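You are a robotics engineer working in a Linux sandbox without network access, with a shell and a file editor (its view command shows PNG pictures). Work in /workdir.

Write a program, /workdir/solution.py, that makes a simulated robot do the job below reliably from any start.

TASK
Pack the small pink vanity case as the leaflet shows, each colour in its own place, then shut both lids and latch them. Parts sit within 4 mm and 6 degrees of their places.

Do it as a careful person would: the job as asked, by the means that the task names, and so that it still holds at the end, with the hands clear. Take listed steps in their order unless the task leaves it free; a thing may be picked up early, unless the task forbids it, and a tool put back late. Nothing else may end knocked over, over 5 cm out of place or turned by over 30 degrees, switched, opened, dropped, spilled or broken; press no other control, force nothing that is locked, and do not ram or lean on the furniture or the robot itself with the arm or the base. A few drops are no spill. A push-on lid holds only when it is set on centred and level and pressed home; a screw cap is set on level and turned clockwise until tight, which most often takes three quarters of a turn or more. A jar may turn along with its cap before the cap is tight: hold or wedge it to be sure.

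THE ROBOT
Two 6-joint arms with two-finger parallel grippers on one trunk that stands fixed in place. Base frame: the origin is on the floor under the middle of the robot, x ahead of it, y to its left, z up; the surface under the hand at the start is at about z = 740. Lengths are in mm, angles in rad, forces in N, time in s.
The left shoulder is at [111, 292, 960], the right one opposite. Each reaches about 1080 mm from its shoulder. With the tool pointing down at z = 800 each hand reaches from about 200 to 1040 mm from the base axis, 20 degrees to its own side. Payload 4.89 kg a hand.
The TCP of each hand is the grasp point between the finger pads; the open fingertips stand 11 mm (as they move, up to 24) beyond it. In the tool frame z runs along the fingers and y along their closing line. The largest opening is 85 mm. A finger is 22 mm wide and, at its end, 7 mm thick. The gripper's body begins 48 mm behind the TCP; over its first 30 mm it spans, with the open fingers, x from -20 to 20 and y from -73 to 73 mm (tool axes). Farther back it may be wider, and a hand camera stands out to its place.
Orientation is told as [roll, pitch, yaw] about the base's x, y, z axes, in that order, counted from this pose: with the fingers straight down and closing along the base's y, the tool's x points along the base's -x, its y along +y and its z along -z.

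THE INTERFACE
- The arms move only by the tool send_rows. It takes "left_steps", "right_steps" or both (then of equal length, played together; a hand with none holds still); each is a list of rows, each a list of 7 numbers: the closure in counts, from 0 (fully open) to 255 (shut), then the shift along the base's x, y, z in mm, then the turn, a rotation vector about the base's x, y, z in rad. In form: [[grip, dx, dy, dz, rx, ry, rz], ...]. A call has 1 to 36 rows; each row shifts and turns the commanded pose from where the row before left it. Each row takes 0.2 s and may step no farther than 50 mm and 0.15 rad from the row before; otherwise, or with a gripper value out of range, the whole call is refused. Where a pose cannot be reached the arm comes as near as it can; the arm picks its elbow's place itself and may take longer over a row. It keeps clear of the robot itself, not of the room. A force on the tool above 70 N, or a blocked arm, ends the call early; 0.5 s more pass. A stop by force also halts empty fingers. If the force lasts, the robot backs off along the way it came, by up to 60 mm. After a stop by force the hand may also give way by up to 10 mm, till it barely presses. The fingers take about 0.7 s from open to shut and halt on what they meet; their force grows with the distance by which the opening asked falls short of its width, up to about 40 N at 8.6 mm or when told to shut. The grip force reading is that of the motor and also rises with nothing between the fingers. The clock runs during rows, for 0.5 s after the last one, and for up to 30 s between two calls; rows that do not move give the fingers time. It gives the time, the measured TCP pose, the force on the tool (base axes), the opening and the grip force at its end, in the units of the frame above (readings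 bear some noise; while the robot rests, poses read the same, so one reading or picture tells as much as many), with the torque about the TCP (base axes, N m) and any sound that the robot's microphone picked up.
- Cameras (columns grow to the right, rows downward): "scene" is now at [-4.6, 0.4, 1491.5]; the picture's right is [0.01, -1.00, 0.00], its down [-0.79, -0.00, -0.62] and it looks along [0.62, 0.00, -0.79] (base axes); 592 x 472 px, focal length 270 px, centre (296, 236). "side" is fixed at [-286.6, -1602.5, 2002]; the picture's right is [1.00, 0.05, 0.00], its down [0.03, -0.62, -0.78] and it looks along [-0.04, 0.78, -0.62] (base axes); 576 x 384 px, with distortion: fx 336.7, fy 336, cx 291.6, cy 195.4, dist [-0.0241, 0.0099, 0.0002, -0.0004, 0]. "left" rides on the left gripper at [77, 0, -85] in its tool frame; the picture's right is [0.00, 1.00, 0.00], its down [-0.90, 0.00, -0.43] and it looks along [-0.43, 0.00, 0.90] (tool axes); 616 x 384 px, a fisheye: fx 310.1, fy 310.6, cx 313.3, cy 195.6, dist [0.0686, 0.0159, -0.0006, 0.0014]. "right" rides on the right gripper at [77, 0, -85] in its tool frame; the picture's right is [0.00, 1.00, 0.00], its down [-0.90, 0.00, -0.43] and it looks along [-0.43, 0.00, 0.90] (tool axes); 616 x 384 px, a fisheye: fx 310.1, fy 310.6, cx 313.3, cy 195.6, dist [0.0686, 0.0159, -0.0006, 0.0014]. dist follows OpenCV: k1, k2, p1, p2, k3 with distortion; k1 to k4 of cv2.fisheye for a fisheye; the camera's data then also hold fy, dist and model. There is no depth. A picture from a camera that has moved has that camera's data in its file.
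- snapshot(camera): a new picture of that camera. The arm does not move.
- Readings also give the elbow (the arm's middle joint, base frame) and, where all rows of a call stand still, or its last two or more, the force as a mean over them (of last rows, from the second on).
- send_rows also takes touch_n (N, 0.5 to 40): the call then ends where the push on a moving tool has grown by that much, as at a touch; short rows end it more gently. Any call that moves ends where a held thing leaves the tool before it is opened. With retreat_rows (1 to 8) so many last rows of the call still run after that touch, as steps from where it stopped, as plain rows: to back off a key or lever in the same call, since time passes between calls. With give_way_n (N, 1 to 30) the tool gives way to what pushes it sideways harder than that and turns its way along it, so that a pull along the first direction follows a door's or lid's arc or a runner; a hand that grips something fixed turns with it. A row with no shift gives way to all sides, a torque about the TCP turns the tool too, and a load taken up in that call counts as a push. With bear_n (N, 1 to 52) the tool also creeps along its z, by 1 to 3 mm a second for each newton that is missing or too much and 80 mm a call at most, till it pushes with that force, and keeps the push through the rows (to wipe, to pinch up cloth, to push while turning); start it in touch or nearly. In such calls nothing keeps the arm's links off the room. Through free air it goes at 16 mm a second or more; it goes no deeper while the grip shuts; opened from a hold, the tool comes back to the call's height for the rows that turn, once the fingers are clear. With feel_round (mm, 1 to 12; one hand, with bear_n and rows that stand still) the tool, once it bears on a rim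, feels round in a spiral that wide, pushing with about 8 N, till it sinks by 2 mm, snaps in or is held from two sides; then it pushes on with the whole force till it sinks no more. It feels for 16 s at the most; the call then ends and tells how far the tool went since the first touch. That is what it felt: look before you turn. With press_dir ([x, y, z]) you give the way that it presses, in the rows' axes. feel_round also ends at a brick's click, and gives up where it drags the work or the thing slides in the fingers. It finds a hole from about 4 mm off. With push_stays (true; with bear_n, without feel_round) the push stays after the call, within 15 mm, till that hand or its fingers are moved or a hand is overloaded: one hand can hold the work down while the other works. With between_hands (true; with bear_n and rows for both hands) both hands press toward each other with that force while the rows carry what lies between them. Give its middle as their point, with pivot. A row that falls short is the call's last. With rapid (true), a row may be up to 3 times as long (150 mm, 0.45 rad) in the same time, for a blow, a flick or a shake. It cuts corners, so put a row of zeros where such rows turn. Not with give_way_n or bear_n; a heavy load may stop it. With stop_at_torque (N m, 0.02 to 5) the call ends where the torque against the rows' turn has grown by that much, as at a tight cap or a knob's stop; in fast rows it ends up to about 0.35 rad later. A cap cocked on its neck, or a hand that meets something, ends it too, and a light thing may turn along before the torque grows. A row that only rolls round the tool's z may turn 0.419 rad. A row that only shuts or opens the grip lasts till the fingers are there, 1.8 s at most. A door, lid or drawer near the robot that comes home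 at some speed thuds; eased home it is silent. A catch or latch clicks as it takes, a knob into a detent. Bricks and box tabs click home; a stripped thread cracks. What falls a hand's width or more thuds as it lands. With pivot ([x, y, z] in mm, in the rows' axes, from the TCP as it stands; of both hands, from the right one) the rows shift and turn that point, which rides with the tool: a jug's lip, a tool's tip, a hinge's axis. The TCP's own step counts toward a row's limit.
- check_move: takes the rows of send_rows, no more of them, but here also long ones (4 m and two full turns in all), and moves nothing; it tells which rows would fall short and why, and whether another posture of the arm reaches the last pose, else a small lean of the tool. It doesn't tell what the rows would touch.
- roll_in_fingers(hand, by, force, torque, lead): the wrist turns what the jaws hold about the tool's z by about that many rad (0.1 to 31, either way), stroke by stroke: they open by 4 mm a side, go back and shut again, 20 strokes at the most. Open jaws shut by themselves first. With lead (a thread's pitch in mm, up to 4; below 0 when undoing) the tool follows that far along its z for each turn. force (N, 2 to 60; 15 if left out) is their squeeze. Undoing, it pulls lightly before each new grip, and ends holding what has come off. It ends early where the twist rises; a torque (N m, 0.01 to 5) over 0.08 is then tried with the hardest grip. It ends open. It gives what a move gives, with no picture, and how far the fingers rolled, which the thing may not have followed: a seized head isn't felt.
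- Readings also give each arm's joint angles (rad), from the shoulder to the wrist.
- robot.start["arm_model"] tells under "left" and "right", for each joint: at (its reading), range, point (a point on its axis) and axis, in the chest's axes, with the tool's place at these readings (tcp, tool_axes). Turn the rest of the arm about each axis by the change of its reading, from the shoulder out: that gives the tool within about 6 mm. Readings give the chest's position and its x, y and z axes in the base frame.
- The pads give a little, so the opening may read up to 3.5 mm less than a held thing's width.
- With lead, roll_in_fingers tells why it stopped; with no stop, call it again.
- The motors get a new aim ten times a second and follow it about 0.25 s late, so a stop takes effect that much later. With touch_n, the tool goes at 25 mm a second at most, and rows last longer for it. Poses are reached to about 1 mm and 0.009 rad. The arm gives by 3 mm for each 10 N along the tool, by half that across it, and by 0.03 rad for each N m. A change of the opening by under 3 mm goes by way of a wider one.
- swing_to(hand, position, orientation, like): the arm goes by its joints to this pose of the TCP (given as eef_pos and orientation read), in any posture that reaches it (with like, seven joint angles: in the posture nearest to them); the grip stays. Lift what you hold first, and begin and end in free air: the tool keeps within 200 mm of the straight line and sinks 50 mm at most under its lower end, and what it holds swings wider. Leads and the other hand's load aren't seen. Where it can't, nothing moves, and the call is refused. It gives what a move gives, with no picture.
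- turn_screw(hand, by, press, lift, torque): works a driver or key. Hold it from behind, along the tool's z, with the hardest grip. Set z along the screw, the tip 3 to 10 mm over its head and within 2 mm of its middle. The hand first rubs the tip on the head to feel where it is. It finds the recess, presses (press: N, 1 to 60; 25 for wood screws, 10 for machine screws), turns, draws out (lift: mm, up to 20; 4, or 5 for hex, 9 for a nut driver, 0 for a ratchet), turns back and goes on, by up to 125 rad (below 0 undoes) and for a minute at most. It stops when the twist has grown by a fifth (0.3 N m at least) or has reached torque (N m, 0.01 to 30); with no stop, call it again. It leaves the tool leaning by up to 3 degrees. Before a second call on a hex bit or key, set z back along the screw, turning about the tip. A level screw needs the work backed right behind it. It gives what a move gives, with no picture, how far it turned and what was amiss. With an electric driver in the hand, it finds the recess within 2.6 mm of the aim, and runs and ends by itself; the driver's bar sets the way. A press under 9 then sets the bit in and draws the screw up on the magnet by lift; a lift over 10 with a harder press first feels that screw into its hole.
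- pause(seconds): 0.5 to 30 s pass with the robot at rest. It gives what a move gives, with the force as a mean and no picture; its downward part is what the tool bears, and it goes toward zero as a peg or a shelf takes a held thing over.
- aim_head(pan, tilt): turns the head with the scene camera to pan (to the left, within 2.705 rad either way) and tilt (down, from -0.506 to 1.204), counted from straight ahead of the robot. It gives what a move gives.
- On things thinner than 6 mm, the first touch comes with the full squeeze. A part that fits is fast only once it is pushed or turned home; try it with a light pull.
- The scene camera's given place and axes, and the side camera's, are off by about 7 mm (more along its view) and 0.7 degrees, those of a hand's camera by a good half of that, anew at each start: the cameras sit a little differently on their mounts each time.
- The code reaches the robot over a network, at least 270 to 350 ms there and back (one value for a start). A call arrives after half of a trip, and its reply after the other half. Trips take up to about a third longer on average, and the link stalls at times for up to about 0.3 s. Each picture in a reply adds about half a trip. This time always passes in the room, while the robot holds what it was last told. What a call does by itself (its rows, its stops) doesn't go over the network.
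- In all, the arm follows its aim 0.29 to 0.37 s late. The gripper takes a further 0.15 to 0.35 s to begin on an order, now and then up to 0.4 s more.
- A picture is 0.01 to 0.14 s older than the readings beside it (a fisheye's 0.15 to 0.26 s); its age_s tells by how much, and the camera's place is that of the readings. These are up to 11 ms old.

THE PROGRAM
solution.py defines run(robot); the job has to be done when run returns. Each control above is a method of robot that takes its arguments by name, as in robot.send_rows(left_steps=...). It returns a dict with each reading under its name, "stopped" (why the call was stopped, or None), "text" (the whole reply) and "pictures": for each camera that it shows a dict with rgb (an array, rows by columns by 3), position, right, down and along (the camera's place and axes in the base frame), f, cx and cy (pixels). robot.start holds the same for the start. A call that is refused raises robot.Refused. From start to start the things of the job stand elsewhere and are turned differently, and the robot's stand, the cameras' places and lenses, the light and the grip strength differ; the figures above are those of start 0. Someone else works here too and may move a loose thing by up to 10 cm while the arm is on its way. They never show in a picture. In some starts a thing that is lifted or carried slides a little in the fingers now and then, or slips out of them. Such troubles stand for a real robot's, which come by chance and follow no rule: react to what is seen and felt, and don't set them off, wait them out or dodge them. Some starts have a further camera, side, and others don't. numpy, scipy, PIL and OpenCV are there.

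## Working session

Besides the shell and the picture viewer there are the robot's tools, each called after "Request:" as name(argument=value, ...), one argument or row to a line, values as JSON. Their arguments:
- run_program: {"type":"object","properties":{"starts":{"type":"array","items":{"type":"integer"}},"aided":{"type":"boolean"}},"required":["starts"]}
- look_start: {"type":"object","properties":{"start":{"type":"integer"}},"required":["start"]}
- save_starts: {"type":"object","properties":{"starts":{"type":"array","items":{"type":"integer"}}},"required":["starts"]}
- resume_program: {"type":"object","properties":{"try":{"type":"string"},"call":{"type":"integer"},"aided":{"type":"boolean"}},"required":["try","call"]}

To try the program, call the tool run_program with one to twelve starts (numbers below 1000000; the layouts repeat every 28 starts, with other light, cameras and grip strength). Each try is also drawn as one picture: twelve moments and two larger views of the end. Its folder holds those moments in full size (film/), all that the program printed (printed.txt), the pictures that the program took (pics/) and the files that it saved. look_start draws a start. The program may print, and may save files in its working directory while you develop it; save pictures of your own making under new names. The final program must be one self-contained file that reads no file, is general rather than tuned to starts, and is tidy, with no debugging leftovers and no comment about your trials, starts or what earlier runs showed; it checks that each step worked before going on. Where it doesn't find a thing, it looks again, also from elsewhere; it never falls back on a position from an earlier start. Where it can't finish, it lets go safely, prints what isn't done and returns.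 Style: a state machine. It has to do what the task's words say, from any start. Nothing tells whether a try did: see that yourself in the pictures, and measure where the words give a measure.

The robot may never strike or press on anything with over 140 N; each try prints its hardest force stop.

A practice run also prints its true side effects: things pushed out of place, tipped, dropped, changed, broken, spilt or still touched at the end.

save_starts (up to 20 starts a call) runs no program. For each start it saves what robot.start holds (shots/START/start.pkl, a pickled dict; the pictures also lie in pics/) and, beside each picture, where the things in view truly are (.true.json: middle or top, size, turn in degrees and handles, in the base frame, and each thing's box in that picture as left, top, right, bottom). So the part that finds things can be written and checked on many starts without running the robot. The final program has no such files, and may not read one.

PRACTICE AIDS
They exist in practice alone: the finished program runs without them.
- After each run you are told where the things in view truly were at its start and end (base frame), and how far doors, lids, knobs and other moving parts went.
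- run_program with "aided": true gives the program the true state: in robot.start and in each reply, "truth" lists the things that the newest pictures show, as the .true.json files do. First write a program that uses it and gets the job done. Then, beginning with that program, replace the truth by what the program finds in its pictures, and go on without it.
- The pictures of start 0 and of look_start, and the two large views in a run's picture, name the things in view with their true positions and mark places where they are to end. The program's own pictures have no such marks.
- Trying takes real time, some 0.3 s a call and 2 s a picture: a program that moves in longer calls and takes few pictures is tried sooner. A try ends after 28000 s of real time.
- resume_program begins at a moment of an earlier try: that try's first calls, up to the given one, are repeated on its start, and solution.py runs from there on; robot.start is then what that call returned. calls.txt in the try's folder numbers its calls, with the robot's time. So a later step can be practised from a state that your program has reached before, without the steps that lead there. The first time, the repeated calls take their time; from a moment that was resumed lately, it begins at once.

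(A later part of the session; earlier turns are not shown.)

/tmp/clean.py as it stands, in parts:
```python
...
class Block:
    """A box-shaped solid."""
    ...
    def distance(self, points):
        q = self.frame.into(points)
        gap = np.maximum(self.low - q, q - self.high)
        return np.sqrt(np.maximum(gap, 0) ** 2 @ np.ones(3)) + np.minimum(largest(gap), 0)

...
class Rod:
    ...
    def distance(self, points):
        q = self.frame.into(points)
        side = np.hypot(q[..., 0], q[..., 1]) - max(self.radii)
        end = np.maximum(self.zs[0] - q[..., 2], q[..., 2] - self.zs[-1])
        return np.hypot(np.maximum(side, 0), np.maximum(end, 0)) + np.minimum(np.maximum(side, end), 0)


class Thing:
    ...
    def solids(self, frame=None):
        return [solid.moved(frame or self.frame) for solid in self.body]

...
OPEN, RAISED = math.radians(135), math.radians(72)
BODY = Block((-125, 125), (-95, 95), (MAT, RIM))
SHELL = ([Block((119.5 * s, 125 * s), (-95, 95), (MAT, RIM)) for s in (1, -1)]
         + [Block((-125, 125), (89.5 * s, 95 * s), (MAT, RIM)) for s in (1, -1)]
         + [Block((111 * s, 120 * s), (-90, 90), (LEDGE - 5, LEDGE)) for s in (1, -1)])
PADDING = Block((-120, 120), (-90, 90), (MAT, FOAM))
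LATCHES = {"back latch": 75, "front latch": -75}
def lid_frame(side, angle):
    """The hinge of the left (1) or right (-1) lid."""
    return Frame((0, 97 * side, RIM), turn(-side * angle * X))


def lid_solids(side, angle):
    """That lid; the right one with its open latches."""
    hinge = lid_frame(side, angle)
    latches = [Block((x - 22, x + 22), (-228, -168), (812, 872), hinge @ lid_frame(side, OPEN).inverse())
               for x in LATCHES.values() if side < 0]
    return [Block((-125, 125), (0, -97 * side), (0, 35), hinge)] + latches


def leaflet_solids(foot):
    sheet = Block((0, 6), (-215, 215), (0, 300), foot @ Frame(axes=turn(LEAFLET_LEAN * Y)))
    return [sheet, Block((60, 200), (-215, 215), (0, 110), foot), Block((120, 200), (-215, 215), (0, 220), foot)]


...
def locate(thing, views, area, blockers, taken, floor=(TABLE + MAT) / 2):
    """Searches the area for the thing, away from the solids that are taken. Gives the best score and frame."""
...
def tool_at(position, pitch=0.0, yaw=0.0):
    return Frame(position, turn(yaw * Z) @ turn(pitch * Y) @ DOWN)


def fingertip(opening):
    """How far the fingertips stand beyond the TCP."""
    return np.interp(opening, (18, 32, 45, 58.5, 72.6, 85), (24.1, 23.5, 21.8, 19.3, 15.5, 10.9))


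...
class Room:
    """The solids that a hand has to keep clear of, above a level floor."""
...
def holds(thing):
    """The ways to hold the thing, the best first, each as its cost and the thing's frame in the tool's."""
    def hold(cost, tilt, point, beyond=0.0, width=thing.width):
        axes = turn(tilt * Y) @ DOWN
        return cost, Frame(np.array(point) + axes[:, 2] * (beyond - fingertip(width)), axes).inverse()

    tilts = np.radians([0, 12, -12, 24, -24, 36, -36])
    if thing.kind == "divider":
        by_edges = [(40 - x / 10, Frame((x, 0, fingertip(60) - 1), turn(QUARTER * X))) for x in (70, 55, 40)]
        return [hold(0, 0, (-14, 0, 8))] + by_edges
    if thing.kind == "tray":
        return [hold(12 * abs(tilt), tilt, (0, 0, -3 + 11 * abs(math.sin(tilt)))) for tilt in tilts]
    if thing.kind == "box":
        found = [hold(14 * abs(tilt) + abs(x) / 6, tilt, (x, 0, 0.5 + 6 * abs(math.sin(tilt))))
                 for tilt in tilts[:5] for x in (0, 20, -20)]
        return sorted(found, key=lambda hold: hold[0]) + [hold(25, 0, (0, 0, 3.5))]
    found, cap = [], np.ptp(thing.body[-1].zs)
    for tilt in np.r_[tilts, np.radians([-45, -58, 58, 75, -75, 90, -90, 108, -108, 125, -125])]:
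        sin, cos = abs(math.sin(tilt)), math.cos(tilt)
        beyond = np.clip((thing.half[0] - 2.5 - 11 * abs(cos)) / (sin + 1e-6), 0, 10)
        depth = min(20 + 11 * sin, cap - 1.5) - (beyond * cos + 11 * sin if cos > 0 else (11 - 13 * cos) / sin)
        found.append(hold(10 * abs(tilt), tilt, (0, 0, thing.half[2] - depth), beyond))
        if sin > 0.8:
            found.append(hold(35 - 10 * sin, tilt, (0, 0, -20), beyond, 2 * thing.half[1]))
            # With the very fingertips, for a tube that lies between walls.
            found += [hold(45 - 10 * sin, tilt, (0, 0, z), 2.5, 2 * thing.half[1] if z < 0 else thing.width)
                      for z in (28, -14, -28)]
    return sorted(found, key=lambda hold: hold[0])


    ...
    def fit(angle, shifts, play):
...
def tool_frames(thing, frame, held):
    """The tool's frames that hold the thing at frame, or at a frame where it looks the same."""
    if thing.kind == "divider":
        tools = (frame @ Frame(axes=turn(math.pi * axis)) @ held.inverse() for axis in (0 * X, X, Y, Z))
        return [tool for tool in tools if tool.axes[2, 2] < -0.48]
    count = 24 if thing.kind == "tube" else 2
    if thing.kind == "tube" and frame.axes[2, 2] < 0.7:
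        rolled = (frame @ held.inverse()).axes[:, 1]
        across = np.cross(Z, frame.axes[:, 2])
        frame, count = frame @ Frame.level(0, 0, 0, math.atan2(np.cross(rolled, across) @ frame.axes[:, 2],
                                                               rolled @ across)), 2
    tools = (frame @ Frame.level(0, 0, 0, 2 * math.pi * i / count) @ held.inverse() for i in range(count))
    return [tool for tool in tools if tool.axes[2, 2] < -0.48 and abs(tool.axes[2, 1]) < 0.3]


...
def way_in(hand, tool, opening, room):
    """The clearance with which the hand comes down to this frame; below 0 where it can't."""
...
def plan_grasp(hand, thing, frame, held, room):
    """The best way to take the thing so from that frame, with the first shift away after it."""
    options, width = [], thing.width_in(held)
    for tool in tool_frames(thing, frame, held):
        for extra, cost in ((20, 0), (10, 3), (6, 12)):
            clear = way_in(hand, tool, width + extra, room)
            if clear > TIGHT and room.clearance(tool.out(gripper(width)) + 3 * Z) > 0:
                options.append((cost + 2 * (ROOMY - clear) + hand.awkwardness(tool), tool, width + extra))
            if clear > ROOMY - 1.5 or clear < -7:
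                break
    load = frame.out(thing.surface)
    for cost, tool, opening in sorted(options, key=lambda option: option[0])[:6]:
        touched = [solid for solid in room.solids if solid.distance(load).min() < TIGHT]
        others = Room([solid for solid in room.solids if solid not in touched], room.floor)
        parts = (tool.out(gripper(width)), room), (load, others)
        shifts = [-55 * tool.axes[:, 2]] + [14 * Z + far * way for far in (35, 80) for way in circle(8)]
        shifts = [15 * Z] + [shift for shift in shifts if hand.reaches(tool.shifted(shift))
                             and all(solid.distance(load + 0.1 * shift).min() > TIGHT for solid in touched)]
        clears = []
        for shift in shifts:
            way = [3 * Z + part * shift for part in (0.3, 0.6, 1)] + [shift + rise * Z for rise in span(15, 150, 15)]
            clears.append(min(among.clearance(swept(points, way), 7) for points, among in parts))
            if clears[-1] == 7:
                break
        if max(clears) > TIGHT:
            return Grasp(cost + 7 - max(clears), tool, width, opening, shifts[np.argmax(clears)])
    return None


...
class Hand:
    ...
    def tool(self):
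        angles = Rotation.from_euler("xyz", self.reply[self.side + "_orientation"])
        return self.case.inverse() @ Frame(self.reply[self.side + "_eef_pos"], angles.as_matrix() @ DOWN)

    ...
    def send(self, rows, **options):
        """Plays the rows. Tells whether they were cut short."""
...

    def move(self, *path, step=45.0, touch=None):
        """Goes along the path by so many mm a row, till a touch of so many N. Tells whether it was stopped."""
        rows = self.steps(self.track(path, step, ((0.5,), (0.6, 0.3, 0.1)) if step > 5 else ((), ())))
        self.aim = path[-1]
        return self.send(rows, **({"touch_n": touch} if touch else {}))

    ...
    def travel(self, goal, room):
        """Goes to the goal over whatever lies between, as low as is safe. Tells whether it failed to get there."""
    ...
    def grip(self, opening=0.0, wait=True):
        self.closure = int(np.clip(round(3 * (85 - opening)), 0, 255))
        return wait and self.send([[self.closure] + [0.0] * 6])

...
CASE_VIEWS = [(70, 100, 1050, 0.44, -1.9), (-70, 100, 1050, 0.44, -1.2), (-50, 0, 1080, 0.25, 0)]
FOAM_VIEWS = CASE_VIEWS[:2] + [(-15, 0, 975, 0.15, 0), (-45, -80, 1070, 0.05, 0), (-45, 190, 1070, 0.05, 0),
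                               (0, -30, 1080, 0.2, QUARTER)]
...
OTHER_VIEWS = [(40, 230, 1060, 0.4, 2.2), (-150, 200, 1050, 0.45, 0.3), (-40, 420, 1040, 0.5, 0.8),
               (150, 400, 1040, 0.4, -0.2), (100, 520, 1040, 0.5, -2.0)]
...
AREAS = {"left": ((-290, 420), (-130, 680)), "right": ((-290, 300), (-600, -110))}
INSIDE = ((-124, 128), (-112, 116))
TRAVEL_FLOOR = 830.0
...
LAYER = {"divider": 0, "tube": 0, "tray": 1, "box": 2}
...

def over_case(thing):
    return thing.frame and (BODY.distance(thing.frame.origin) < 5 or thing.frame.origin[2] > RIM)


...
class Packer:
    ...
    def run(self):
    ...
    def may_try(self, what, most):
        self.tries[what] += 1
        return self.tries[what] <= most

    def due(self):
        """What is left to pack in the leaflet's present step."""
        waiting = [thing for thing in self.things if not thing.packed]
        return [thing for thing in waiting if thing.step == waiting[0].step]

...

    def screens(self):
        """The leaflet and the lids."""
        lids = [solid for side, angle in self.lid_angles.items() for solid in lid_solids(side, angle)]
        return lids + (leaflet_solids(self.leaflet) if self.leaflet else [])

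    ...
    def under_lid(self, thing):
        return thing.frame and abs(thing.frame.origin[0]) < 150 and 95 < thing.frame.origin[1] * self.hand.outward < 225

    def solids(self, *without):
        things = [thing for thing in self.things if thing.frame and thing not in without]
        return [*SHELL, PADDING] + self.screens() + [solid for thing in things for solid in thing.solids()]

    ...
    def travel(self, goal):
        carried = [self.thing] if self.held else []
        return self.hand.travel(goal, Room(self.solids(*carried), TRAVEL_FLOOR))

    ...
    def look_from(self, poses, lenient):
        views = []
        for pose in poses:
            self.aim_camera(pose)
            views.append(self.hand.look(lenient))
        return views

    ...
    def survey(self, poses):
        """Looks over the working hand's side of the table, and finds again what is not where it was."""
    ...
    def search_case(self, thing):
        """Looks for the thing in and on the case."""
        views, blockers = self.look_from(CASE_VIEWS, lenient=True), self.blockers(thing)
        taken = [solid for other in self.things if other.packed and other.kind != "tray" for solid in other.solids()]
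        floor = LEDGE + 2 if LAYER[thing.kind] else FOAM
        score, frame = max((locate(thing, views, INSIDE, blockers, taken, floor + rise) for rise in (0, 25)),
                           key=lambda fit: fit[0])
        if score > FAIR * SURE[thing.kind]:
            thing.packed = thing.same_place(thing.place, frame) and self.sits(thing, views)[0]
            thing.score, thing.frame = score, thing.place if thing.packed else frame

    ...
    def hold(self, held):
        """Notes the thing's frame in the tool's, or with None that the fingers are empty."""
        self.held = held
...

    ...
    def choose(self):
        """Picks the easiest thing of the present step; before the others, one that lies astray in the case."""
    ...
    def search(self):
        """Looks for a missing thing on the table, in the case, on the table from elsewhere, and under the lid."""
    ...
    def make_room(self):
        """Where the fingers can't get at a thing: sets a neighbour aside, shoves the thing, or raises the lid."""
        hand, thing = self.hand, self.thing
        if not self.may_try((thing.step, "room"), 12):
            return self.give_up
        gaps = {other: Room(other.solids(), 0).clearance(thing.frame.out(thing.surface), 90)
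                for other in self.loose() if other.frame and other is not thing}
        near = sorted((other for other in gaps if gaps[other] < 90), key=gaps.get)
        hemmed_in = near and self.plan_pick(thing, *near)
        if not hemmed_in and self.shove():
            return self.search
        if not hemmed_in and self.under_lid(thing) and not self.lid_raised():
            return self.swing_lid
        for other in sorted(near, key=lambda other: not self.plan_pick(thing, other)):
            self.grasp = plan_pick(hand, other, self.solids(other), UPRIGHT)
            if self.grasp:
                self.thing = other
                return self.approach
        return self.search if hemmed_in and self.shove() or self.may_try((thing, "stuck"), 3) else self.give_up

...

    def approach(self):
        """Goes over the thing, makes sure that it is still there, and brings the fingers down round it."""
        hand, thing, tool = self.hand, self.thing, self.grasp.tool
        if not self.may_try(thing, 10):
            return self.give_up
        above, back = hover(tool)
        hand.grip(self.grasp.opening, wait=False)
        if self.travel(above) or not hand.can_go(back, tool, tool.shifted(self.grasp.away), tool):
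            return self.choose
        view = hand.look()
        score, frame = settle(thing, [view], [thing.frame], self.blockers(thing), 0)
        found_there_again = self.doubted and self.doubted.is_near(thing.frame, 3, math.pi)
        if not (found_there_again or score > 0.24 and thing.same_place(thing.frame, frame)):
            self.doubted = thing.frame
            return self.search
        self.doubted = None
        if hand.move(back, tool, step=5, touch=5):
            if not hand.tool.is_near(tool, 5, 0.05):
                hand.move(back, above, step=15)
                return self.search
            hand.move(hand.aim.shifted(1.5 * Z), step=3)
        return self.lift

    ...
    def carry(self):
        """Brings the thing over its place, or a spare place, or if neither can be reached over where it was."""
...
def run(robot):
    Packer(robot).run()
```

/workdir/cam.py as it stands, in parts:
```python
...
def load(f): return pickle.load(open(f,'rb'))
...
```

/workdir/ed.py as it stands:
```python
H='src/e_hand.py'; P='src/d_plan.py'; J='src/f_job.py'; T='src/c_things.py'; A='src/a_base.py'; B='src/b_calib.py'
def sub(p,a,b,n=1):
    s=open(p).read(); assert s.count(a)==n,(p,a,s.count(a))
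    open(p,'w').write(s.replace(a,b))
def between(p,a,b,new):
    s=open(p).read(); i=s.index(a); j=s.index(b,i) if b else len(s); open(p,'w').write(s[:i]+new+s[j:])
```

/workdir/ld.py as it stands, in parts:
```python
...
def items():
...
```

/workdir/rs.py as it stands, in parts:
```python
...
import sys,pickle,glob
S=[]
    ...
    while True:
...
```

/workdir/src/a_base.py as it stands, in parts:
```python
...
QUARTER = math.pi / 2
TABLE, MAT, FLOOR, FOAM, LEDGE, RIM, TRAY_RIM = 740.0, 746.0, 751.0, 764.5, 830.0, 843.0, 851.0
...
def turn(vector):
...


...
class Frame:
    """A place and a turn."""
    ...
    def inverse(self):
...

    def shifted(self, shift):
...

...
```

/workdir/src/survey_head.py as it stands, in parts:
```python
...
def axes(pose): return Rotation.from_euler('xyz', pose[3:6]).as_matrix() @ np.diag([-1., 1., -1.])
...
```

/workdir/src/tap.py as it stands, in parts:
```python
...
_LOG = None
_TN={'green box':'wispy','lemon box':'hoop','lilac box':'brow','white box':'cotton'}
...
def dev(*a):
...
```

View /workdir/runs/041_start142/film.png

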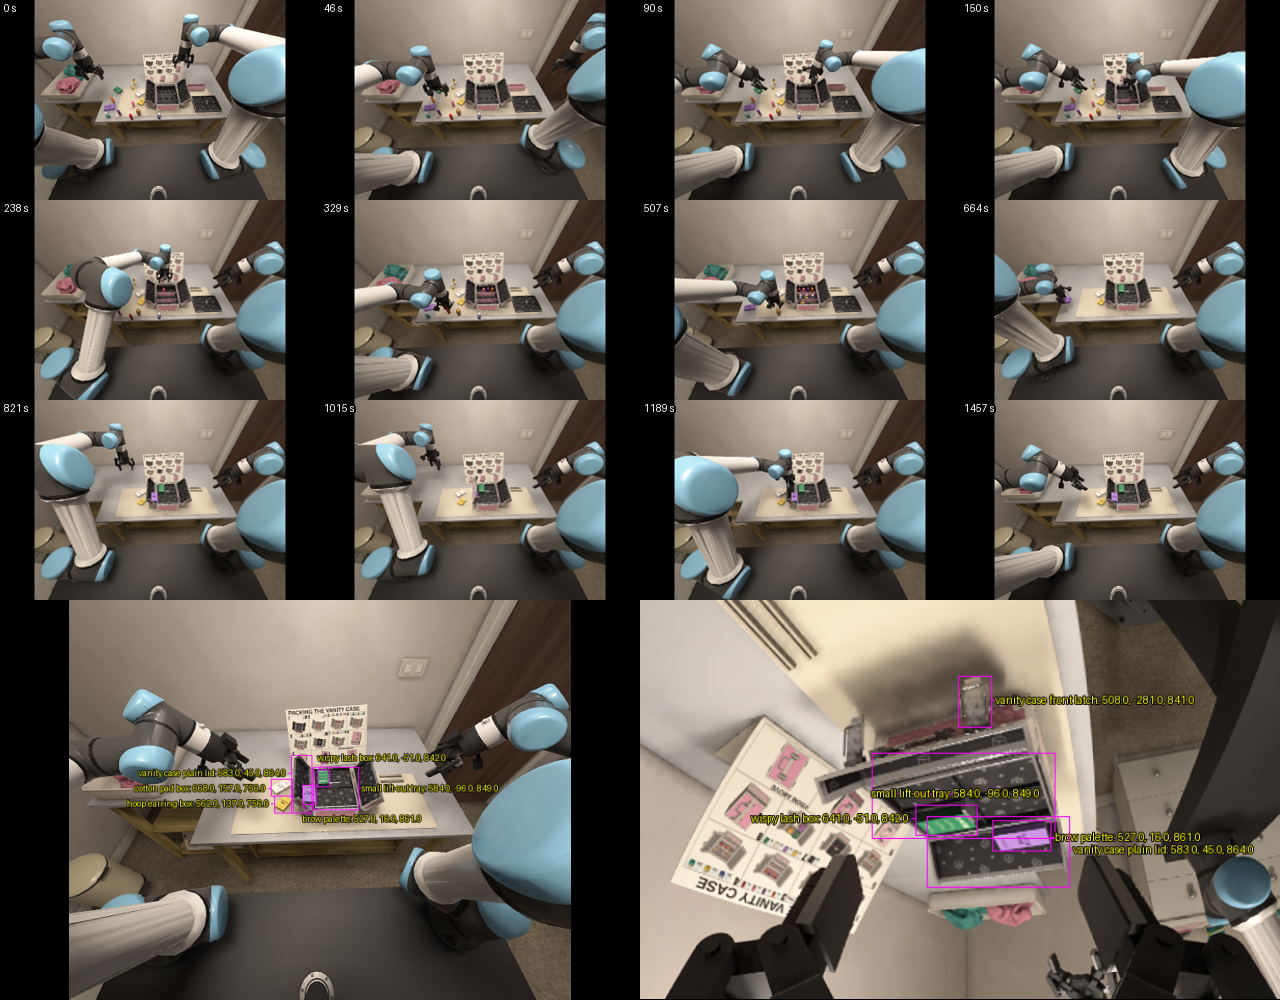

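```bash
cd /workdir; ls runs/041_start142; ls runs/041_start142/pics/*.png | wc -l; python - <<'E'
import glob,json,numpy as np
d='runs/041_start142'
calls=[l.split() for l in open(d+'/calls.txt')]
allp=[f for f in sorted(glob.glob(d+'/pics/*.json')) if not f.split('/')[-1].startswith('000')]
snaps=[i for i,c in enumerate(calls) if c[3]=='snapshot']
print(len(allp),len(snaps))
for k,f in enumerate(allp):
    if float(calls[snaps[k]][1])>680:
        print(f.split('/')[-1][:-5],calls[snaps[k]][0],calls[snaps[k]][1],np.round(np.array(json.load(open(f))['position'])-[583,-95,0]).astype(int),end=' | ')
E
```

```text
calls.txt
film
film.png
pics
printed.txt
solution.py
217
213 213
424_left 376 682.8 [-220   62 1089] | 427_left 379 686.4 [-220  342 1090] | 430_left 382 690.0 [  49  330 1109] | 433_left 385 693.7 [ 128  482 1100] | 436_left 388 697.8 [ -61  504 1089] | 440_left 391 702.4 [  68  103 1049] | 443_left 394 706.0 [ -71  102 1050] | 446_left 397 710.4 [ -50    3 1079] | 454_left 405 735.7 [ 149  151 1098] | 457_left 408 739.2 [ -21  203 1111] | 461_left 411 743.2 [-220   62 1089] | 464_left 414 746.6 [-221  341 1090] | 467_left 417 750.3 [  49  331 1109] | 470_left 420 754.0 [ 128  482 1099] | 473_left 423 758.0 [ -62  502 1089] | 476_left 426 766.7 [  39  233 1059] | 479_left 429 772.1 [-152  202 1050] | 482_left 432 775.8 [ -40  422 1040] | 486_left 435 779.9 [ 148  402 1039] | 489_left 438 785.1 [  97  523 1039] | 496_left 445 806.5 [ 149  152 1099] | 499_left 448 809.9 [ -19  202 1110] | 502_left 451 813.9 [-220   61 1088] | 505_left 454 817.4 [-221  343 1089] | 509_left 457 821.0 [  49  331 1110] | 512_left 460 824.6 [ 128  481 1099] | 515_left 463 828.4 [ -61  502 1089] | 518_left 466 833.0 [  69  103 1049] | 521_left 469 836.6 [ -72  102 1050] | 524_left 472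 841.1 [ -50    1 1080] | 533_left 480 866.4 [ 150  152 1098] | 536_left 483 869.8 [ -20  203 1110] | 539_left 486 873.8 [-221   61 1090] | 542_left 489 877.3 [-221  343 1089] | 545_left 492 880.9 [  49  332 1110] | 548_left 495 884.5 [ 129  482 1099] | 551_left 498 888.4 [ -62  504 1090] | 554_left 501 897.2 [  40  233 1059] | 557_left 504 902.7 [-150  201 1050] | 560_left 507 906.4 [ -41  422 1040] | 563_left 510 910.4 [ 150  401 1038] | 567_left 513 915.7 [  98  523 1040] | 574_left 520 937.1 [ 150  152 1100] | 577_left 523 940.6 [ -20  203 1110] | 580_left 526 944.6 [-221   61 1089] | 583_left 529 948.0 [-220  341 1089] | 586_left 532 951.6 [  48  332 1109] | 589_left 535 955.2 [ 127  482 1098] | 592_left 538 959.1 [ -62  503 1089] | 595_left 541 963.7 [  67  103 1050] | 599_left 544 967.4 [ -71  102 1050] | 602_left 547 971.8 [ -52    1 1080] | 610_left 555 997.0 [ 150  152 1099] | 613_left 558 1000.5 [ -19  202 1111] | 616_left 561 1004.5 [-220   63 1089] | 619_left 564 1007.9 [-221  342 1090] | 622_left 567 1011.5 [  50  332 1109] | 626_left 570 1015.1 [ 127  482 1099] | 629_left 573 1018.9 [ -62  502 1089] | 632_left 576 1027.7 [  40  234 1060] | 635_left 579 1033.1 [-150  202 1050] | 638_left 582 1036.7 [ -40  421 1041] | 641_left 585 1040.8 [ 149  402 1040] | 644_left 588 1046.0 [  98  523 1040] | 651_left 595 1067.3 [ 151  152 1100] | 655_left 598 1070.7 [ -19  204 1109] | 658_left 601 1074.7 [-220   62 1090] | 661_left 604 1078.1 [-221  341 1091] | 664_left 607 1081.8 [  48  330 1109] | 667_left 610 1085.4 [ 128  480 1100] | 670_left 613 1089.2 [ -63  503 1090] | 673_left 616 1093.9 [  67  103 1051] | 676_left 619 1097.5 [ -72  102 1049] | 679_left 622 1101.9 [ -50    2 1079] | 688_left 630 1127.5 [ 150  153 1100] | 691_left 633 1130.9 [ -19  202 1110] | 694_left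 636 1134.9 [-220   60 1088] | 697_left 639 1138.2 [-221  340 1090] | 700_left 642 1141.9 [  49  331 1109] | 703_left 645 1145.6 [ 127  480 1099] | 706_left 648 1149.4 [ -64  503 1090] | 709_left 651 1158.3 [  40  233 1059] | 712_left 654 1163.7 [-149  201 1050] | 715_left 657 1167.3 [ -40  422 1040] | 718_left 660 1171.3 [ 148  401 1040] | 721_left 663 1176.6 [  97  524 1040] | 729_left 670 1197.8 [ 150  151 1099] | 732_left 673 1201.2 [ -19  203 1109] | 735_left 676 1205.2 [-220   61 1089] | 738_left 679 1208.6 [-221  341 1089] | 741_left 682 1212.3 [  49  329 1109] | 744_left 685 1215.9 [ 127  481 1099] | 747_left 688 1219.7 [ -64  503 1090] | 750_left 691 1224.3 [  68  103 1049] | 753_left 694 1228.0 [ -72  103 1049] | 756_left 697 1232.4 [ -50    1 1079] | 765_left 705 1258.1 [ 151  152 1099] | 768_left 708 1261.5 [ -20  202 1110] | 771_left 711 1265.5 [-219   60 1090] | 774_left 714 1269.0 [-222  339 1090] | 777_left 717 1272.5 [  49  329 1110] | 780_left 720 1276.1 [ 128  481 1100] | 783_left 723 1280.0 [ -64  503 1089] | 786_left 726 1288.6 [  41  234 1060] | 789_left 729 1294.1 [-150  201 1050] | 792_left 732 1297.7 [ -40  422 1040] | 795_left 735 1301.7 [ 148  400 1039] | 798_left 738 1306.9 [  97  523 1040] | 806_left 745 1328.2 [ 151  152 1100] | 809_left 748 1331.6 [ -18  204 1108] | 812_left 751 1335.7 [-220   61 1090] | 815_left 754 1339.1 [-222  341 1089] | 818_left 757 1342.7 [  50  331 1110] | 821_left 760 1346.3 [ 128  481 1099] | 824_left 763 1350.1 [ -63  502 1089] | 827_left 766 1354.8 [  68  102 1050] | 830_left 769 1358.4 [ -72  102 1050] | 833_left 772 1362.8 [ -51    0 1080] | 841_left 780 1388.1 [ 152  152 1099] | 845_left 783 1391.5 [ -18  204 1111] | 848_left 786 1395.6 [-220   60 1090] | 851_left 789 1399.0 [-220  339 1089] | 854_left 792 1402.6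 [  51  330 1109] | 857_left 795 1406.3 [ 127  480 1099] | 860_left 798 1410.1 [ -65  503 1090] | 863_left 801 1418.9 [  41  234 1059] | 866_left 804 1424.4 [-150  200 1050] | 869_left 807 1428.0 [ -38  422 1040] | 872_left 810 1432.0 [ 149  400 1039] | 875_left 813 1437.3 [  96  523 1040] | 
```

```bash
cd /workdir; sed -n 362,376p runs/041_start142/calls.txt | tr '\n' ';'; echo; sed -n 397,406p runs/041_start142/calls.txt | tr '\n' ';'; ls runs/041_start142/pics | grep png | sed -n '84,92p'; python - <<'E'
import cv2,numpy as np
d='runs/041_start142/pics/'
ims=[cv2.imread(d+n+'_left.png')[::-1,::-1] for n in ('440','443','446','461','518','524')]
cv2.imwrite('v/a.png',np.vstack([np.hstack(ims[i:i+2]) for i in (0,2,4)]))
E
```

```text
362 661.4 s send_rows;363 664.0 s send_rows;364 664.4 s check_move;365 668.5 s send_rows;366 669.6 s send_rows;367 671.4 s send_rows;368 671.8 s check_move;369 675.0 s send_rows;370 675.3 s snapshot;371 675.8 s check_move;372 678.4 s send_rows;373 678.7 s snapshot;374 679.3 s check_move;375 682.4 s send_rows;376 682.8 s snapshot;
397 710.4 s snapshot;398 712.4 s check_move;399 717.4 s send_rows;400 725.5 s send_rows;401 726.9 s send_rows;402 729.1 s send_rows;403 729.4 s check_move;404 735.4 s send_rows;405 735.7 s snapshot;406 736.3 s check_move;403_left.png
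407_left.png
418_left.png
421_left.png
424_left.png
427_left.png
430_left.png
433_left.png
436_left.png
```

View /workdir/v/a.png

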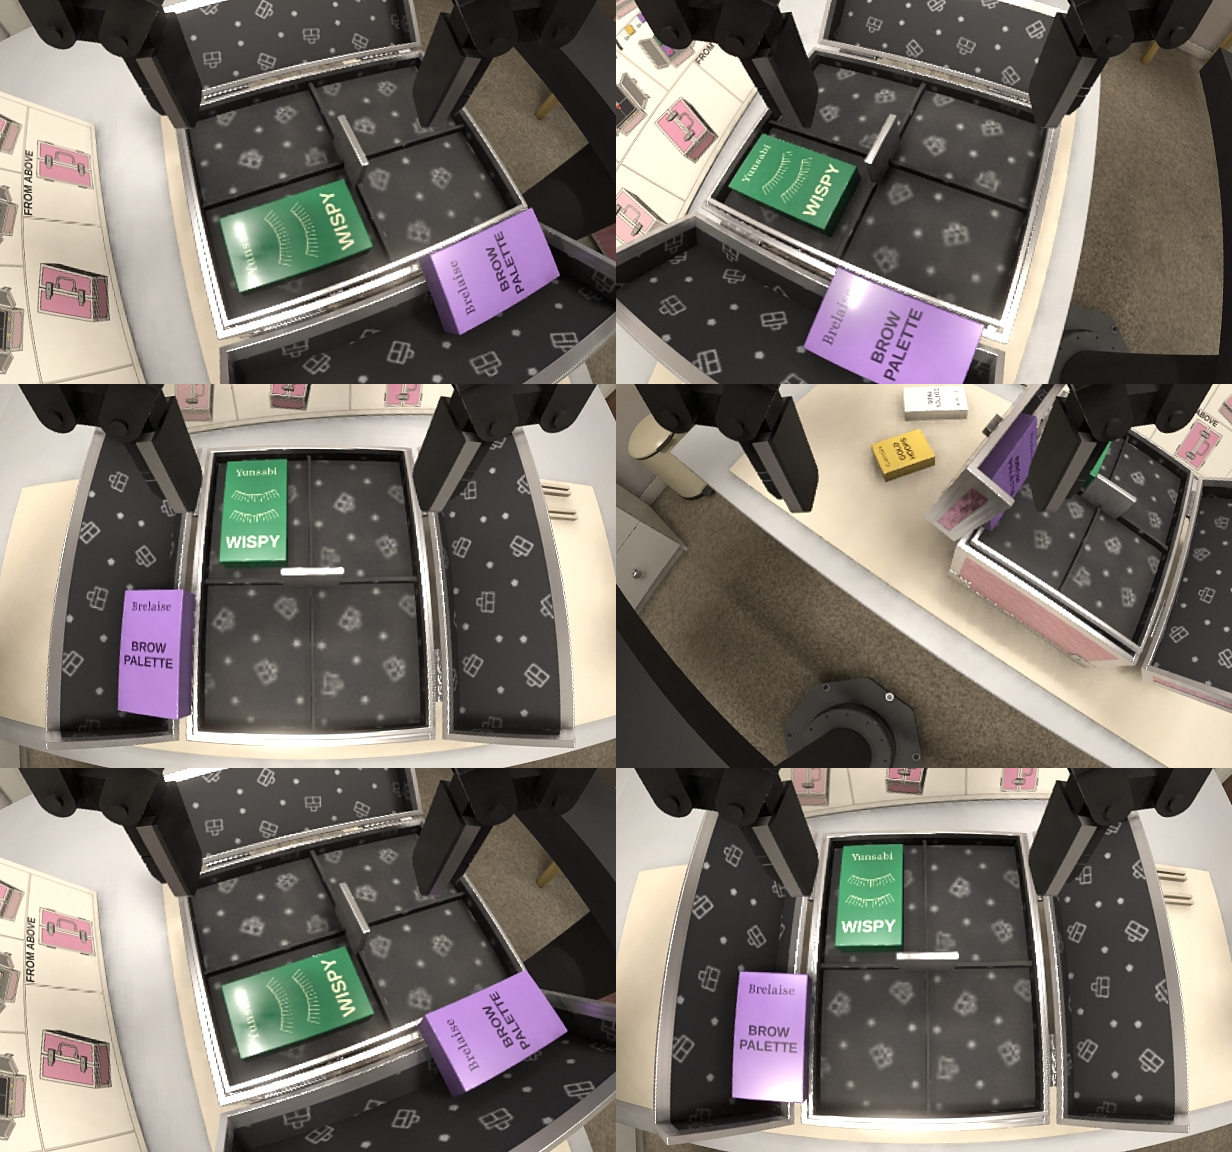

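```bash
cd /workdir; grep -H "DROPPED" runs/*/dev.txt | cut -c6-120; cat drop3.py; cat drop_tail.py | head -50
```

```text
017_start41/dev.txt:[341 928] DROPPED yellow nail lacquer [-24.7 375.8 941.4]
017_start41/dev.txt:[551 1343] DROPPED cream skin tint [  44.6  210.1 1037.5]
017_start41/dev.txt:[634 1520] DROPPED green box [ 86.9 387.9 873.1]
018_start47/dev.txt:[256 541] DROPPED blue nail lacquer [265.1 395.3 870.5]
018_start48/dev.txt:[215 486] DROPPED blue nail lacquer [-82.3 244.5 916.4]
018_start48/dev.txt:[383 849] DROPPED lilac box [  8.5 261.  871.4]
019_start50/dev.txt:[127 296] DROPPED pink lip colour [-130.4  240.8  915.9]
019_start50/dev.txt:[256 566] DROPPED cream skin tint [-127.9  312.7  918.3]
019_start50/dev.txt:[276 610] DROPPED cream skin tint [-102.2  156.3 1040.7]
019_start50/dev.txt:[319 703] DROPPED cream skin tint [-28.5 374.7 800.7]
019_start52/dev.txt:[215 475] DROPPED brown skin tint [  -9.3   88.2 1039.7]
019_start56/dev.txt:[299 665] DROPPED lilac box [-110.2  526.5  872.8]
019_start59/dev.txt:[209 457] DROPPED red lip colour [  10.5  166.3 1040.5]
019_start60/dev.txt:[360 760] DROPPED white box [ 21.5 117.7 960.1]
026_start101/dev.txt:[55 137] DROPPED front divider [  99.8 -232.   999.2]
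026_start92/dev.txt:[94 233] DROPPED purple lip colour [-158.3  502.3  921.8]
028_start1/dev.txt:[42 100] DROPPED front divider [  79.4 -202.5  999.2]
028_start1/dev.txt:[63 155] DROPPED back divider [  61.1 -249.8 1001.4]
028_start2/dev.txt:[42 100] DROPPED front divider [  89.1 -217.4  999.8]
028_start3/dev.txt:[42 99] DROPPED front divider [  97.1 -232.8  999.9]
028_start3/dev.txt:[57 133] DROPPED back divider [  81.5 -180.5 1000. ]
028_start4/dev.txt:[42 98] DROPPED front divider [ 107.9 -246.5 1000.6]
028_start4/dev.txt:[57 132] DROPPED back divider [  93.1 -224.6 1000.2]
030_start107/dev.txt:[372 824] DROPPED lilac box [ 14.5 111.2 960.5]
030_start111/dev.txt:[262 567] DROPPED tray [ -55.4 -388.4  883.6]
030_start113/dev.txt:[147 344] DROPPED orange lip colour [246.1 391.  870.3]
030_start113/dev.txt:[296 661] DROPPED tray [ -69.6 -410.6  883.4]
030_start113/dev.txt:[357 800] DROPPED white box [262.3 270.9 874.2]
034_start1/dev.txt:[153 365] DROPPED orange lip colour [162.9 529.6 929.8]
034_start1/dev.txt:[210 491] DROPPED yellow nail lacquer [ -2.    0.3 957.6]
034_start2/dev.txt:[73 188] DROPPED back divider [ 115.  -307.8  906. ]
034_start2/dev.txt:[111 273] DROPPED pink lip colour [ 82.3  20.4 983.7]
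034_start2/dev.txt:[478 1107] DROPPED blue nail lacquer [  1.1 -56.1 943.8]
034_start2/dev.txt:[765 1678] DROPPED brown skin tint [-81.5 -40.1 985.2]
034_start2/dev.txt:[1064 2270] DROPPED lilac box [-57.3  43.  895.8]
034_start2/dev.txt:[1093 2331] DROPPED white box [-62.3 -43.  915.2]
034_start3/dev.txt:[131 313] DROPPED orange lip colour [  46.7   -1.5 1041.6]
034_start3/dev.txt:[399 856] DROPPED yellow nail lacquer [   0.3   -1.1 1031.8]
034_start3/dev.txt:[2242 3883] DROPPED cream skin tint [-83.3  41.4 947.4]
034_start4/dev.txt:[115 278] DROPPED red lip colour [ -32.3  129.2 1038.9]
034_start4/dev.txt:[420 892] DROPPED teal nail lacquer [  16.9  108.  1039.6]
034_start4/dev.txt:[499 1060] DROPPED brown skin tint [ -41.7   64.5 1038.9]
034_start4/dev.txt:[779 1660] DROPPED white box [-47.9 -23.4 956.8]
035_start1/dev.txt:[95 234] DROPPED pink lip colour [ 81.1  21.6 959.8]
035_start3/dev.txt:[97 236] DROPPED pink lip colour [ 56.4  27.9 960.7]
035_start4/dev.txt:[147 351] DROPPED orange lip colour [  -8.6  107.4 1041.6]
038_start130/dev.txt:[326 738] DROPPED white box [108.8 341.7 875.1]
038_start131/dev.txt:[249 605] DROPPED brown skin tint [-18.4 358.8 918.7]
038_start139/dev.txt:[281 649] DROPPED tray [ -56.2 -388.8  883.8]

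import random as _rnd
_send,_carry,_search,_choose=Hand.send,Packer.carry,Packer.search,Packer.choose
_D={'y':None,'steps':collections.Counter()}
def _s(self,rows,**o):
    if _D['y'] is not None and len(rows)>3 and self.side=='left':
        y=self.tool.origin[1]+np.cumsum([r[2] for r in rows]); k=int(np.argmax(y<_D['y'])) if (y<_D['y']).any() else len(rows)-3
        k=max(k-1,3)
        rows=[[20 if i>=k else r[0]]+r[1:] for i,r in enumerate(rows)][:k+5]; _D['y']=None
        r=_send(self,rows,**o); self.aim=self.tool; return False
    return _send(self,rows,**o)
def _c(self):
    t=self.thing; R=_D.setdefault('R',_rnd.Random(int(self.right.mount[0]*1e6)))
    if t.kind in('tube','box') and t in self.due() and not self.tries[t,'devseen']:
        self.tries[t,'devseen']=1
        if _D['steps'][t.step]<(2 if t.kind=='box' else 1) and R.random()<(0.6 if len(self.due())>1 else 1):
            _D['steps'][t.step]+=1; _D['y']=R.uniform(40,220); dev('DEVDROP',t.name,_D['y'])
    return _carry(self)
def _se(self):
    C=self.left.case.origin; t=self.thing; seen={}
    _n=_LOG.put
    def put(name,k,r):
        _n(name,k,r)
        for x in r.get('truth') or []:
            if r['pictures'] and (_TN.get(t.name) or t.name.split()[1]) in x['name']: seen[tuple(x['centre'])]=x
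    _LOG.put=put; r=_search(self); _LOG.put=_n
    for x in seen.values():
        c=np.array(x['centre'])-C
        if not any(o is not t and o.frame and np.linalg.norm(o.frame.origin-c)<6 for o in self.things): dev('LANDED',t.name,c,'tilt',x['tilt'],'yaw',x['yaw'])
    return r
def _g(self):
    t=self.thing
    if self.held or t.packed or self.lid_raised(): return _give(self)
    dev('GAVEUP',t.name); t.packed=True; t.frame=None; self.things.remove(t); self.thing=self.things[0]; self.tries[t.step,'room']=0
    return self.choose
_give=Packer.give_up
Hand.send,Packer.carry,Packer.search,Packer.give_up=_s,_c,_se,_g
_c.__name__,_se.__name__,_g.__name__='carry','search','give_up'
Packer.shut_lid=lambda self: None
_ch0=Packer.choose
def _ch(self):
    if self.hand.reply['t']>1500: dev('TIMEUP'); return None
    return _ch0(self)
_ch.__name__='choose'; Packer.choose=_ch
def _g(self):
    dev('GAVEUP',self.thing.name); return _give(self)
_g.__name__='give_up'; Packer.give_up=_g

import random as _rnd
_send,_carry,_survey,_choose=Hand.send,Packer.carry,Packer.survey,Packer.choose
_D={'row':None,'n':0}
def _s(self,rows,**o):
    if _D['row'] is not None and len(rows)>3:
        rows=[[150 if i>=_D['row'] else r[0]]+r[1:] for i,r in enumerate(rows)][:_D['row']+6]; _D['row']=None
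        r=_send(self,rows,**o); self.aim=self.tool; return False
    return _send(self,rows,**o)
def _c(self):
    if self.thing.kind in KINDS and not self.tries[self.thing,'devdrop'] and _D['n']<MAXDROPS:
        _D['n']+=1; self.tries[self.thing,'devdrop']=1
        _D['row']=_rnd.Random(int(self.right.mount[0]*1e6)+_D['n']).choice(ROWS); dev('DEVDROP',self.thing.name,_D['row'])
    return _carry(self)
def _sv(self,poses):
    if self.hand is self.right: _survey(self,poses)
def _ch(self):
    if self.due()[0].kind=='tube':
        for t in self.things:
            if t.kind=='tube': t.packed=True
        self.inspected=True
    if self.due()[0].kind not in KINDS: 
        self.work_with(self.left); self.look_from(CASE_VIEWS[:2],True); return None
    self.inspected=True
    return _choose(self)
_loose=Packer.loose
Packer.loose=lambda self:[t for t in _loose(self) if t.kind in('divider','tray')]
Hand.send,Packer.carry,Packer.survey,Packer.choose=_s,_c,_sv,_ch
_c.__name__,_ch.__name__='carry','choose'
```

```bash
cd /workdir; grep -n "LEDGE\b.*=\|TRAY_RIM" src/a_base.py src/b_calib.py | head; cat > e1.py <<'E'
from ed import *
between(T,'def lid_solids(','def leaflet_solids(','''def lid_solids(side, angle, hollow):
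    """That lid, as one block or wall by wall; the right one with its open latches."""
    hinge, xs, ys, zs = lid_frame(side, angle), (-125, 125), (0, -97 * side), (0, 35)
    latches = [Block((x - 22, x + 22), (-228, -168), (812, 872), hinge @ lid_frame(side, OPEN).inverse())
               for x in LATCHES.values() if side < 0]
    walls = ([Block(xs, ys, (31, 35), hinge)] + [Block((121 * s, 125 * s), ys, zs, hinge) for s in (1, -1)]
             + [Block(xs, (y * side, (y - 5) * side), zs, hinge) for y in (0, -92)])
    return (walls if hollow else [Block(xs, ys, zs, hinge)]) + latches


''')
sub(J,'''    def screens(self):
        """The leaflet and the lids."""
        lids = [solid for side, angle in self.lid_angles.items() for solid in lid_solids(side, angle)]''','''    def screens(self, hollow=False):
        """The leaflet and the lids."""
        lids = [solid for side, angle in self.lid_angles.items() for solid in lid_solids(side, angle, hollow)]''')
sub(J,'''        return thing.frame and abs(thing.frame.origin[0]) < 150 and 95 < thing.frame.origin[1] * self.hand.outward < 225
''','''        x, y, _ = thing.frame.origin if thing.frame and not over_case(thing) else (0, 0, 0)
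        return abs(x) < 150 and 95 < y * self.hand.outward < 225
''')
sub(J,'''        return [*SHELL, PADDING] + self.screens() + [solid for thing in things for solid in thing.solids()]''',
'''        screens = self.screens(hollow=any(not thing.frame or over_case(thing) for thing in without))
        return [*SHELL, PADDING] + screens + [solid for thing in things for solid in thing.solids()]''')
sub(J,'''def over_case(thing):
    return thing.frame and (BODY.distance(thing.frame.origin) < 5 or thing.frame.origin[2] > RIM)''','''def over_case(thing):
    """Whether the thing is in or on the case or one of its lids."""
    return thing.frame and (BODY.distance(thing.frame.origin) < 5 or thing.frame.origin[2] > RIM - 20)''')
sub(J,'''        """Looks for the thing in and on the case."""
        views, blockers = self.look_from(CASE_VIEWS, lenient=True), self.blockers(thing)''','''        """Looks for the thing in and on the case and its lids."""
        views, blockers = self.look_from(LID_VIEWS + CASE_VIEWS, lenient=True), self.blockers(thing)''')
sub(J,'''        floor = LEDGE + 2 if LAYER[thing.kind] else FOAM
        score, frame = max((locate(thing, views, INSIDE, blockers, taken, floor + rise) for rise in (0, 25)),
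                           key=lambda fit: fit[0])''','''        floors = (LEDGE + 2, LEDGE + 27) if LAYER[thing.kind] else (FOAM, FOAM + 25, LEDGE)
        fits = (locate(thing, views, INSIDE, blockers, taken, floor) for floor in floors)
        score, frame = max(fits, key=lambda fit: fit[0])''')
sub(J,"INSIDE = ((-124, 128), (-112, 116))","INSIDE = ((-124, 128), (-176, 180))")
sub(J,"FOAM_VIEWS = CASE","LID_VIEWS = [(-70, 130, 1060, 0.3, 0), (30, 170, 1060, 0.2, -1.8)]\nFOAM_VIEWS = CASE")
sub(P,'''                      for z in (28, -14, -28)]
    return sorted(found, key=lambda hold: hold[0])''','''                      for z in (28, -14, -28)]
    by_ends = [(55 - beyond, Frame((0, 0, fingertip(72) - beyond), turn(QUARTER * X))) for beyond in (7, 3.5, 0, -2)]
    return sorted(found, key=lambda hold: hold[0]) + by_ends''')
sub(P,"rolled = (frame @ held.inverse()).axes[:, 1]","rolled = (frame @ held.inverse()).axes[:, int(abs(held.axes[1, 2]) < 0.7)]")
sub(P,'''        for extra, cost in ((20, 0), (10, 3), (6, 12)):
            clear = way_in(hand, tool, width + extra, room)''','''        for opening, cost in ((min(width + 20, 85), 0), (width + 10, 3), (width + 6, 12)):
            clear = way_in(hand, tool, opening, room)''')
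sub(P,"tool, width + extra))","tool, opening))")
sub(H,'''    def move(self, *path, step=45.0, touch=None):
        """Goes along the path by so many mm a row, till a touch of so many N. Tells whether it was stopped."""''','''    def move(self, *path, step=45.0, **options):
        """Goes along the path by so many mm a row. Tells whether it was stopped."""''')
sub(H,'''self.send(rows, **({"touch_n": touch} if touch else {}))''','self.send(rows, **options)')
s=open(J).read(); open(J,'w').write(s.replace('touch=','touch_n='))
sub(J,'''        gaps = {other: Room(''','''        if thing.kind == "box" and over_case(thing) and self.may_try((thing, "drag"), 4):
            return self.drag
        gaps = {other: Room(''')
sub(J,'''    def approach(self):''','''    def drag(self):
        """Presses the shut fingertips on a box that lies astray over the case, and draws it toward its place."""
        hand, thing = self.hand, self.thing
        top = tool_at(thing.frame.origin + Z * (fingertip(0) + thing.half[2]))
        way = (thing.place.origin - thing.frame.origin) * (1, 1, 0)
        hand.grip(wait=False)
        if not self.travel(top.shifted(40 * Z)):
            if hand.move(top.shifted(-6 * Z), step=2.5, touch_n=3):
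                hand.move(hand.aim.shifted(np.clip(way, (-20, -70, 0), (20, 70, 0))), step=2, bear_n=6)
                dev("dragged", hand.tool.origin, hand.force, hand.reply["text"][-300:])
                hand.aim = hand.tool
            hand.move(hand.aim.shifted(60 * Z), step=15)
            dev("after", hand.tool.origin - hand.aim.origin)
        self.inspected = False
        return self.search

    def approach(self):''')
E
PYTHONPATH=. python e1.py; python fin.py /tmp/clean.py; cat > trough_tail.py <<'E'
def go(p):
    import itertools
    spots=iter(SPOTS); carry,search,choose=p.carry,p.search,p.choose; survey=p.survey; D={'n':0,'skip':False}
    def c():
        t=p.thing
        if t in p.due() and not p.tries[t,'dropped'] and D['n']<len(SPOTS):
            p.tries[t,'dropped']=1; x,y,z,yaw=SPOTS[D['n']]; D['n']+=1
            p.travel(tool_at((x,y,z),0,yaw)); p.hand.grip(85); dev('DEVDROP',t.name,x,y,z,yaw); D['skip']=True
            return p.recover
        return carry()
    def sv(poses):
        if D['skip'] and poses is not OTHER_VIEWS: p.thing.score=0; return
        survey(poses)
    def se():
        C=p.left.case.origin; t=p.thing; seen={}; _n=_LOG.put
        if over_case(t): D['skip']=True
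        def put(name,k,r):
            _n(name,k,r)
            for x in r.get('truth') or []:
                if r['pictures'] and (_TN.get(t.name) or t.name.split()[1]) in x['name']: seen[tuple(x['centre'])]=x
        _LOG.put=put; r=search(); _LOG.put=_n; D['skip']=False
        for x in seen.values():
            c=np.array(x['centre'])-C
            if not any(o is not t and o.frame and np.linalg.norm(o.frame.origin-c)<6 for o in p.things): dev('LANDED',t.name,c,'tilt',x['tilt'],'yaw',x['yaw'])
        return r
    def ch():
        if D['n']==len(SPOTS) and all(t.packed for t in p.things if p.tries[t,'dropped']): return None
        return choose()
    c.__name__,se.__name__,ch.__name__='carry','search','choose'
    p.carry,p.search,p.choose,p.survey=c,se,ch,sv
    for h in (p.left,p.right): h.reply=p.robot.r.start if h.side+'_eef_pos' in p.robot.r.start else h.reply; h.aim=h.tool
    p.find_case=p.choose; p.run()
E
(echo "SPOTS=[(-55,120,930,0),(20,140,950,0.3)]"; cat trough_tail.py) > tt.py; python rs.py runs/040_start133 48 tt.py
```

```text
src/a_base.py:22:TABLE, MAT, FLOOR, FOAM, LEDGE, RIM, TRAY_RIM = 740.0, 746.0, 751.0, 764.5, 830.0, 843.0, 851.0
unused: []
undefined: set()
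1758 lines
state 48 choose
```

Request:
resume_program(
  try="040_start133",
  call=48,
  aided=true,
)

```text
start 133: the program ran to its end; ended at 529 s after 220 calls; force stops 0; side effects: none; picture: runs/042_start133/film.png
truly, at the start (base frame, mm): case divider middle [646.0, -467.0, 776.0], turned -90.0 degrees; case divider middle [684.0, -467.0, 776.0], turned -90.0 degrees; matte lip colour middle [433.0, 303.0, 782.0], turned 28.0 degrees; matte lip colour middle [472.0, 346.0, 776.0], turned -176.0 degrees; matte lip colour middle [433.0, 129.0, 782.0], turned -88.0 degrees; matte lip colour middle [372.0, -50.0, 782.0], turned 48.0 degrees; nail lacquer middle [778.0, 343.0, 776.0], turned 65.0 degrees; nail lacquer middle [496.0, 409.0, 776.0], turned -139.0 degrees; nail lacquer middle [488.0, 197.0, 782.0], turned 129.0 degrees; skin tint middle [359.0, 350.0, 776.0], turned -147.0 degrees; skin tint middle [579.0, 258.0, 782.0], turned -94.0 degrees; small lift-out tray middle [516.0, -450.0, 766.0], turned -176.0 degrees; wispy lash box middle [521.0, 95.0, 756.0], turned -92.0 degrees; cotton pad box middle [643.0, 196.0, 756.0], turned -90.0 degrees; brow palette middle [643.0, 119.0, 756.0], turned -90.0 degrees; hoop earring box middle [809.0, 175.0, 750.0], turned -55.0 degrees
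truly, at the end (base frame, mm): case divider middle [646.0, -467.0, 776.0], turned -90.0 degrees; case divider middle [684.0, -467.0, 776.0], turned -90.0 degrees; matte lip colour middle [433.0, 303.0, 782.0], turned 28.0 degrees; matte lip colour middle [472.0, 346.0, 776.0], turned -176.0 degrees; matte lip colour middle [433.0, 129.0, 782.0], turned -88.0 degrees; matte lip colour middle [372.0, -50.0, 782.0], turned 48.0 degrees; nail lacquer middle [778.0, 343.0, 776.0], turned 65.0 degrees; nail lacquer middle [496.0, 409.0, 776.0], turned -139.0 degrees; nail lacquer middle [488.0, 197.0, 782.0], turned 129.0 degrees; skin tint middle [359.0, 350.0, 776.0], turned -147.0 degrees; skin tint middle [579.0, 258.0, 782.0], turned -94.0 degrees; small lift-out tray middle [516.0, -450.0, 766.0], turned -176.0 degrees; wispy lash box middle [521.0, 95.0, 756.0], turned -92.0 degrees; cotton pad box middle [550.0, -28.0, 853.0], turned -90.0 degrees; brow palette middle [643.0, 119.0, 756.0], turned -90.0 degrees; hoop earring box middle [506.0, -146.0, 775.0], turned 97.0 degrees
The lemon box slipped out of the fingers and is looked for again.
The white box slipped out of the fingers and is looked for again.
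Not done: green box, lemon box, lilac box, white box, left lid, right lid, back latch, front latch
```

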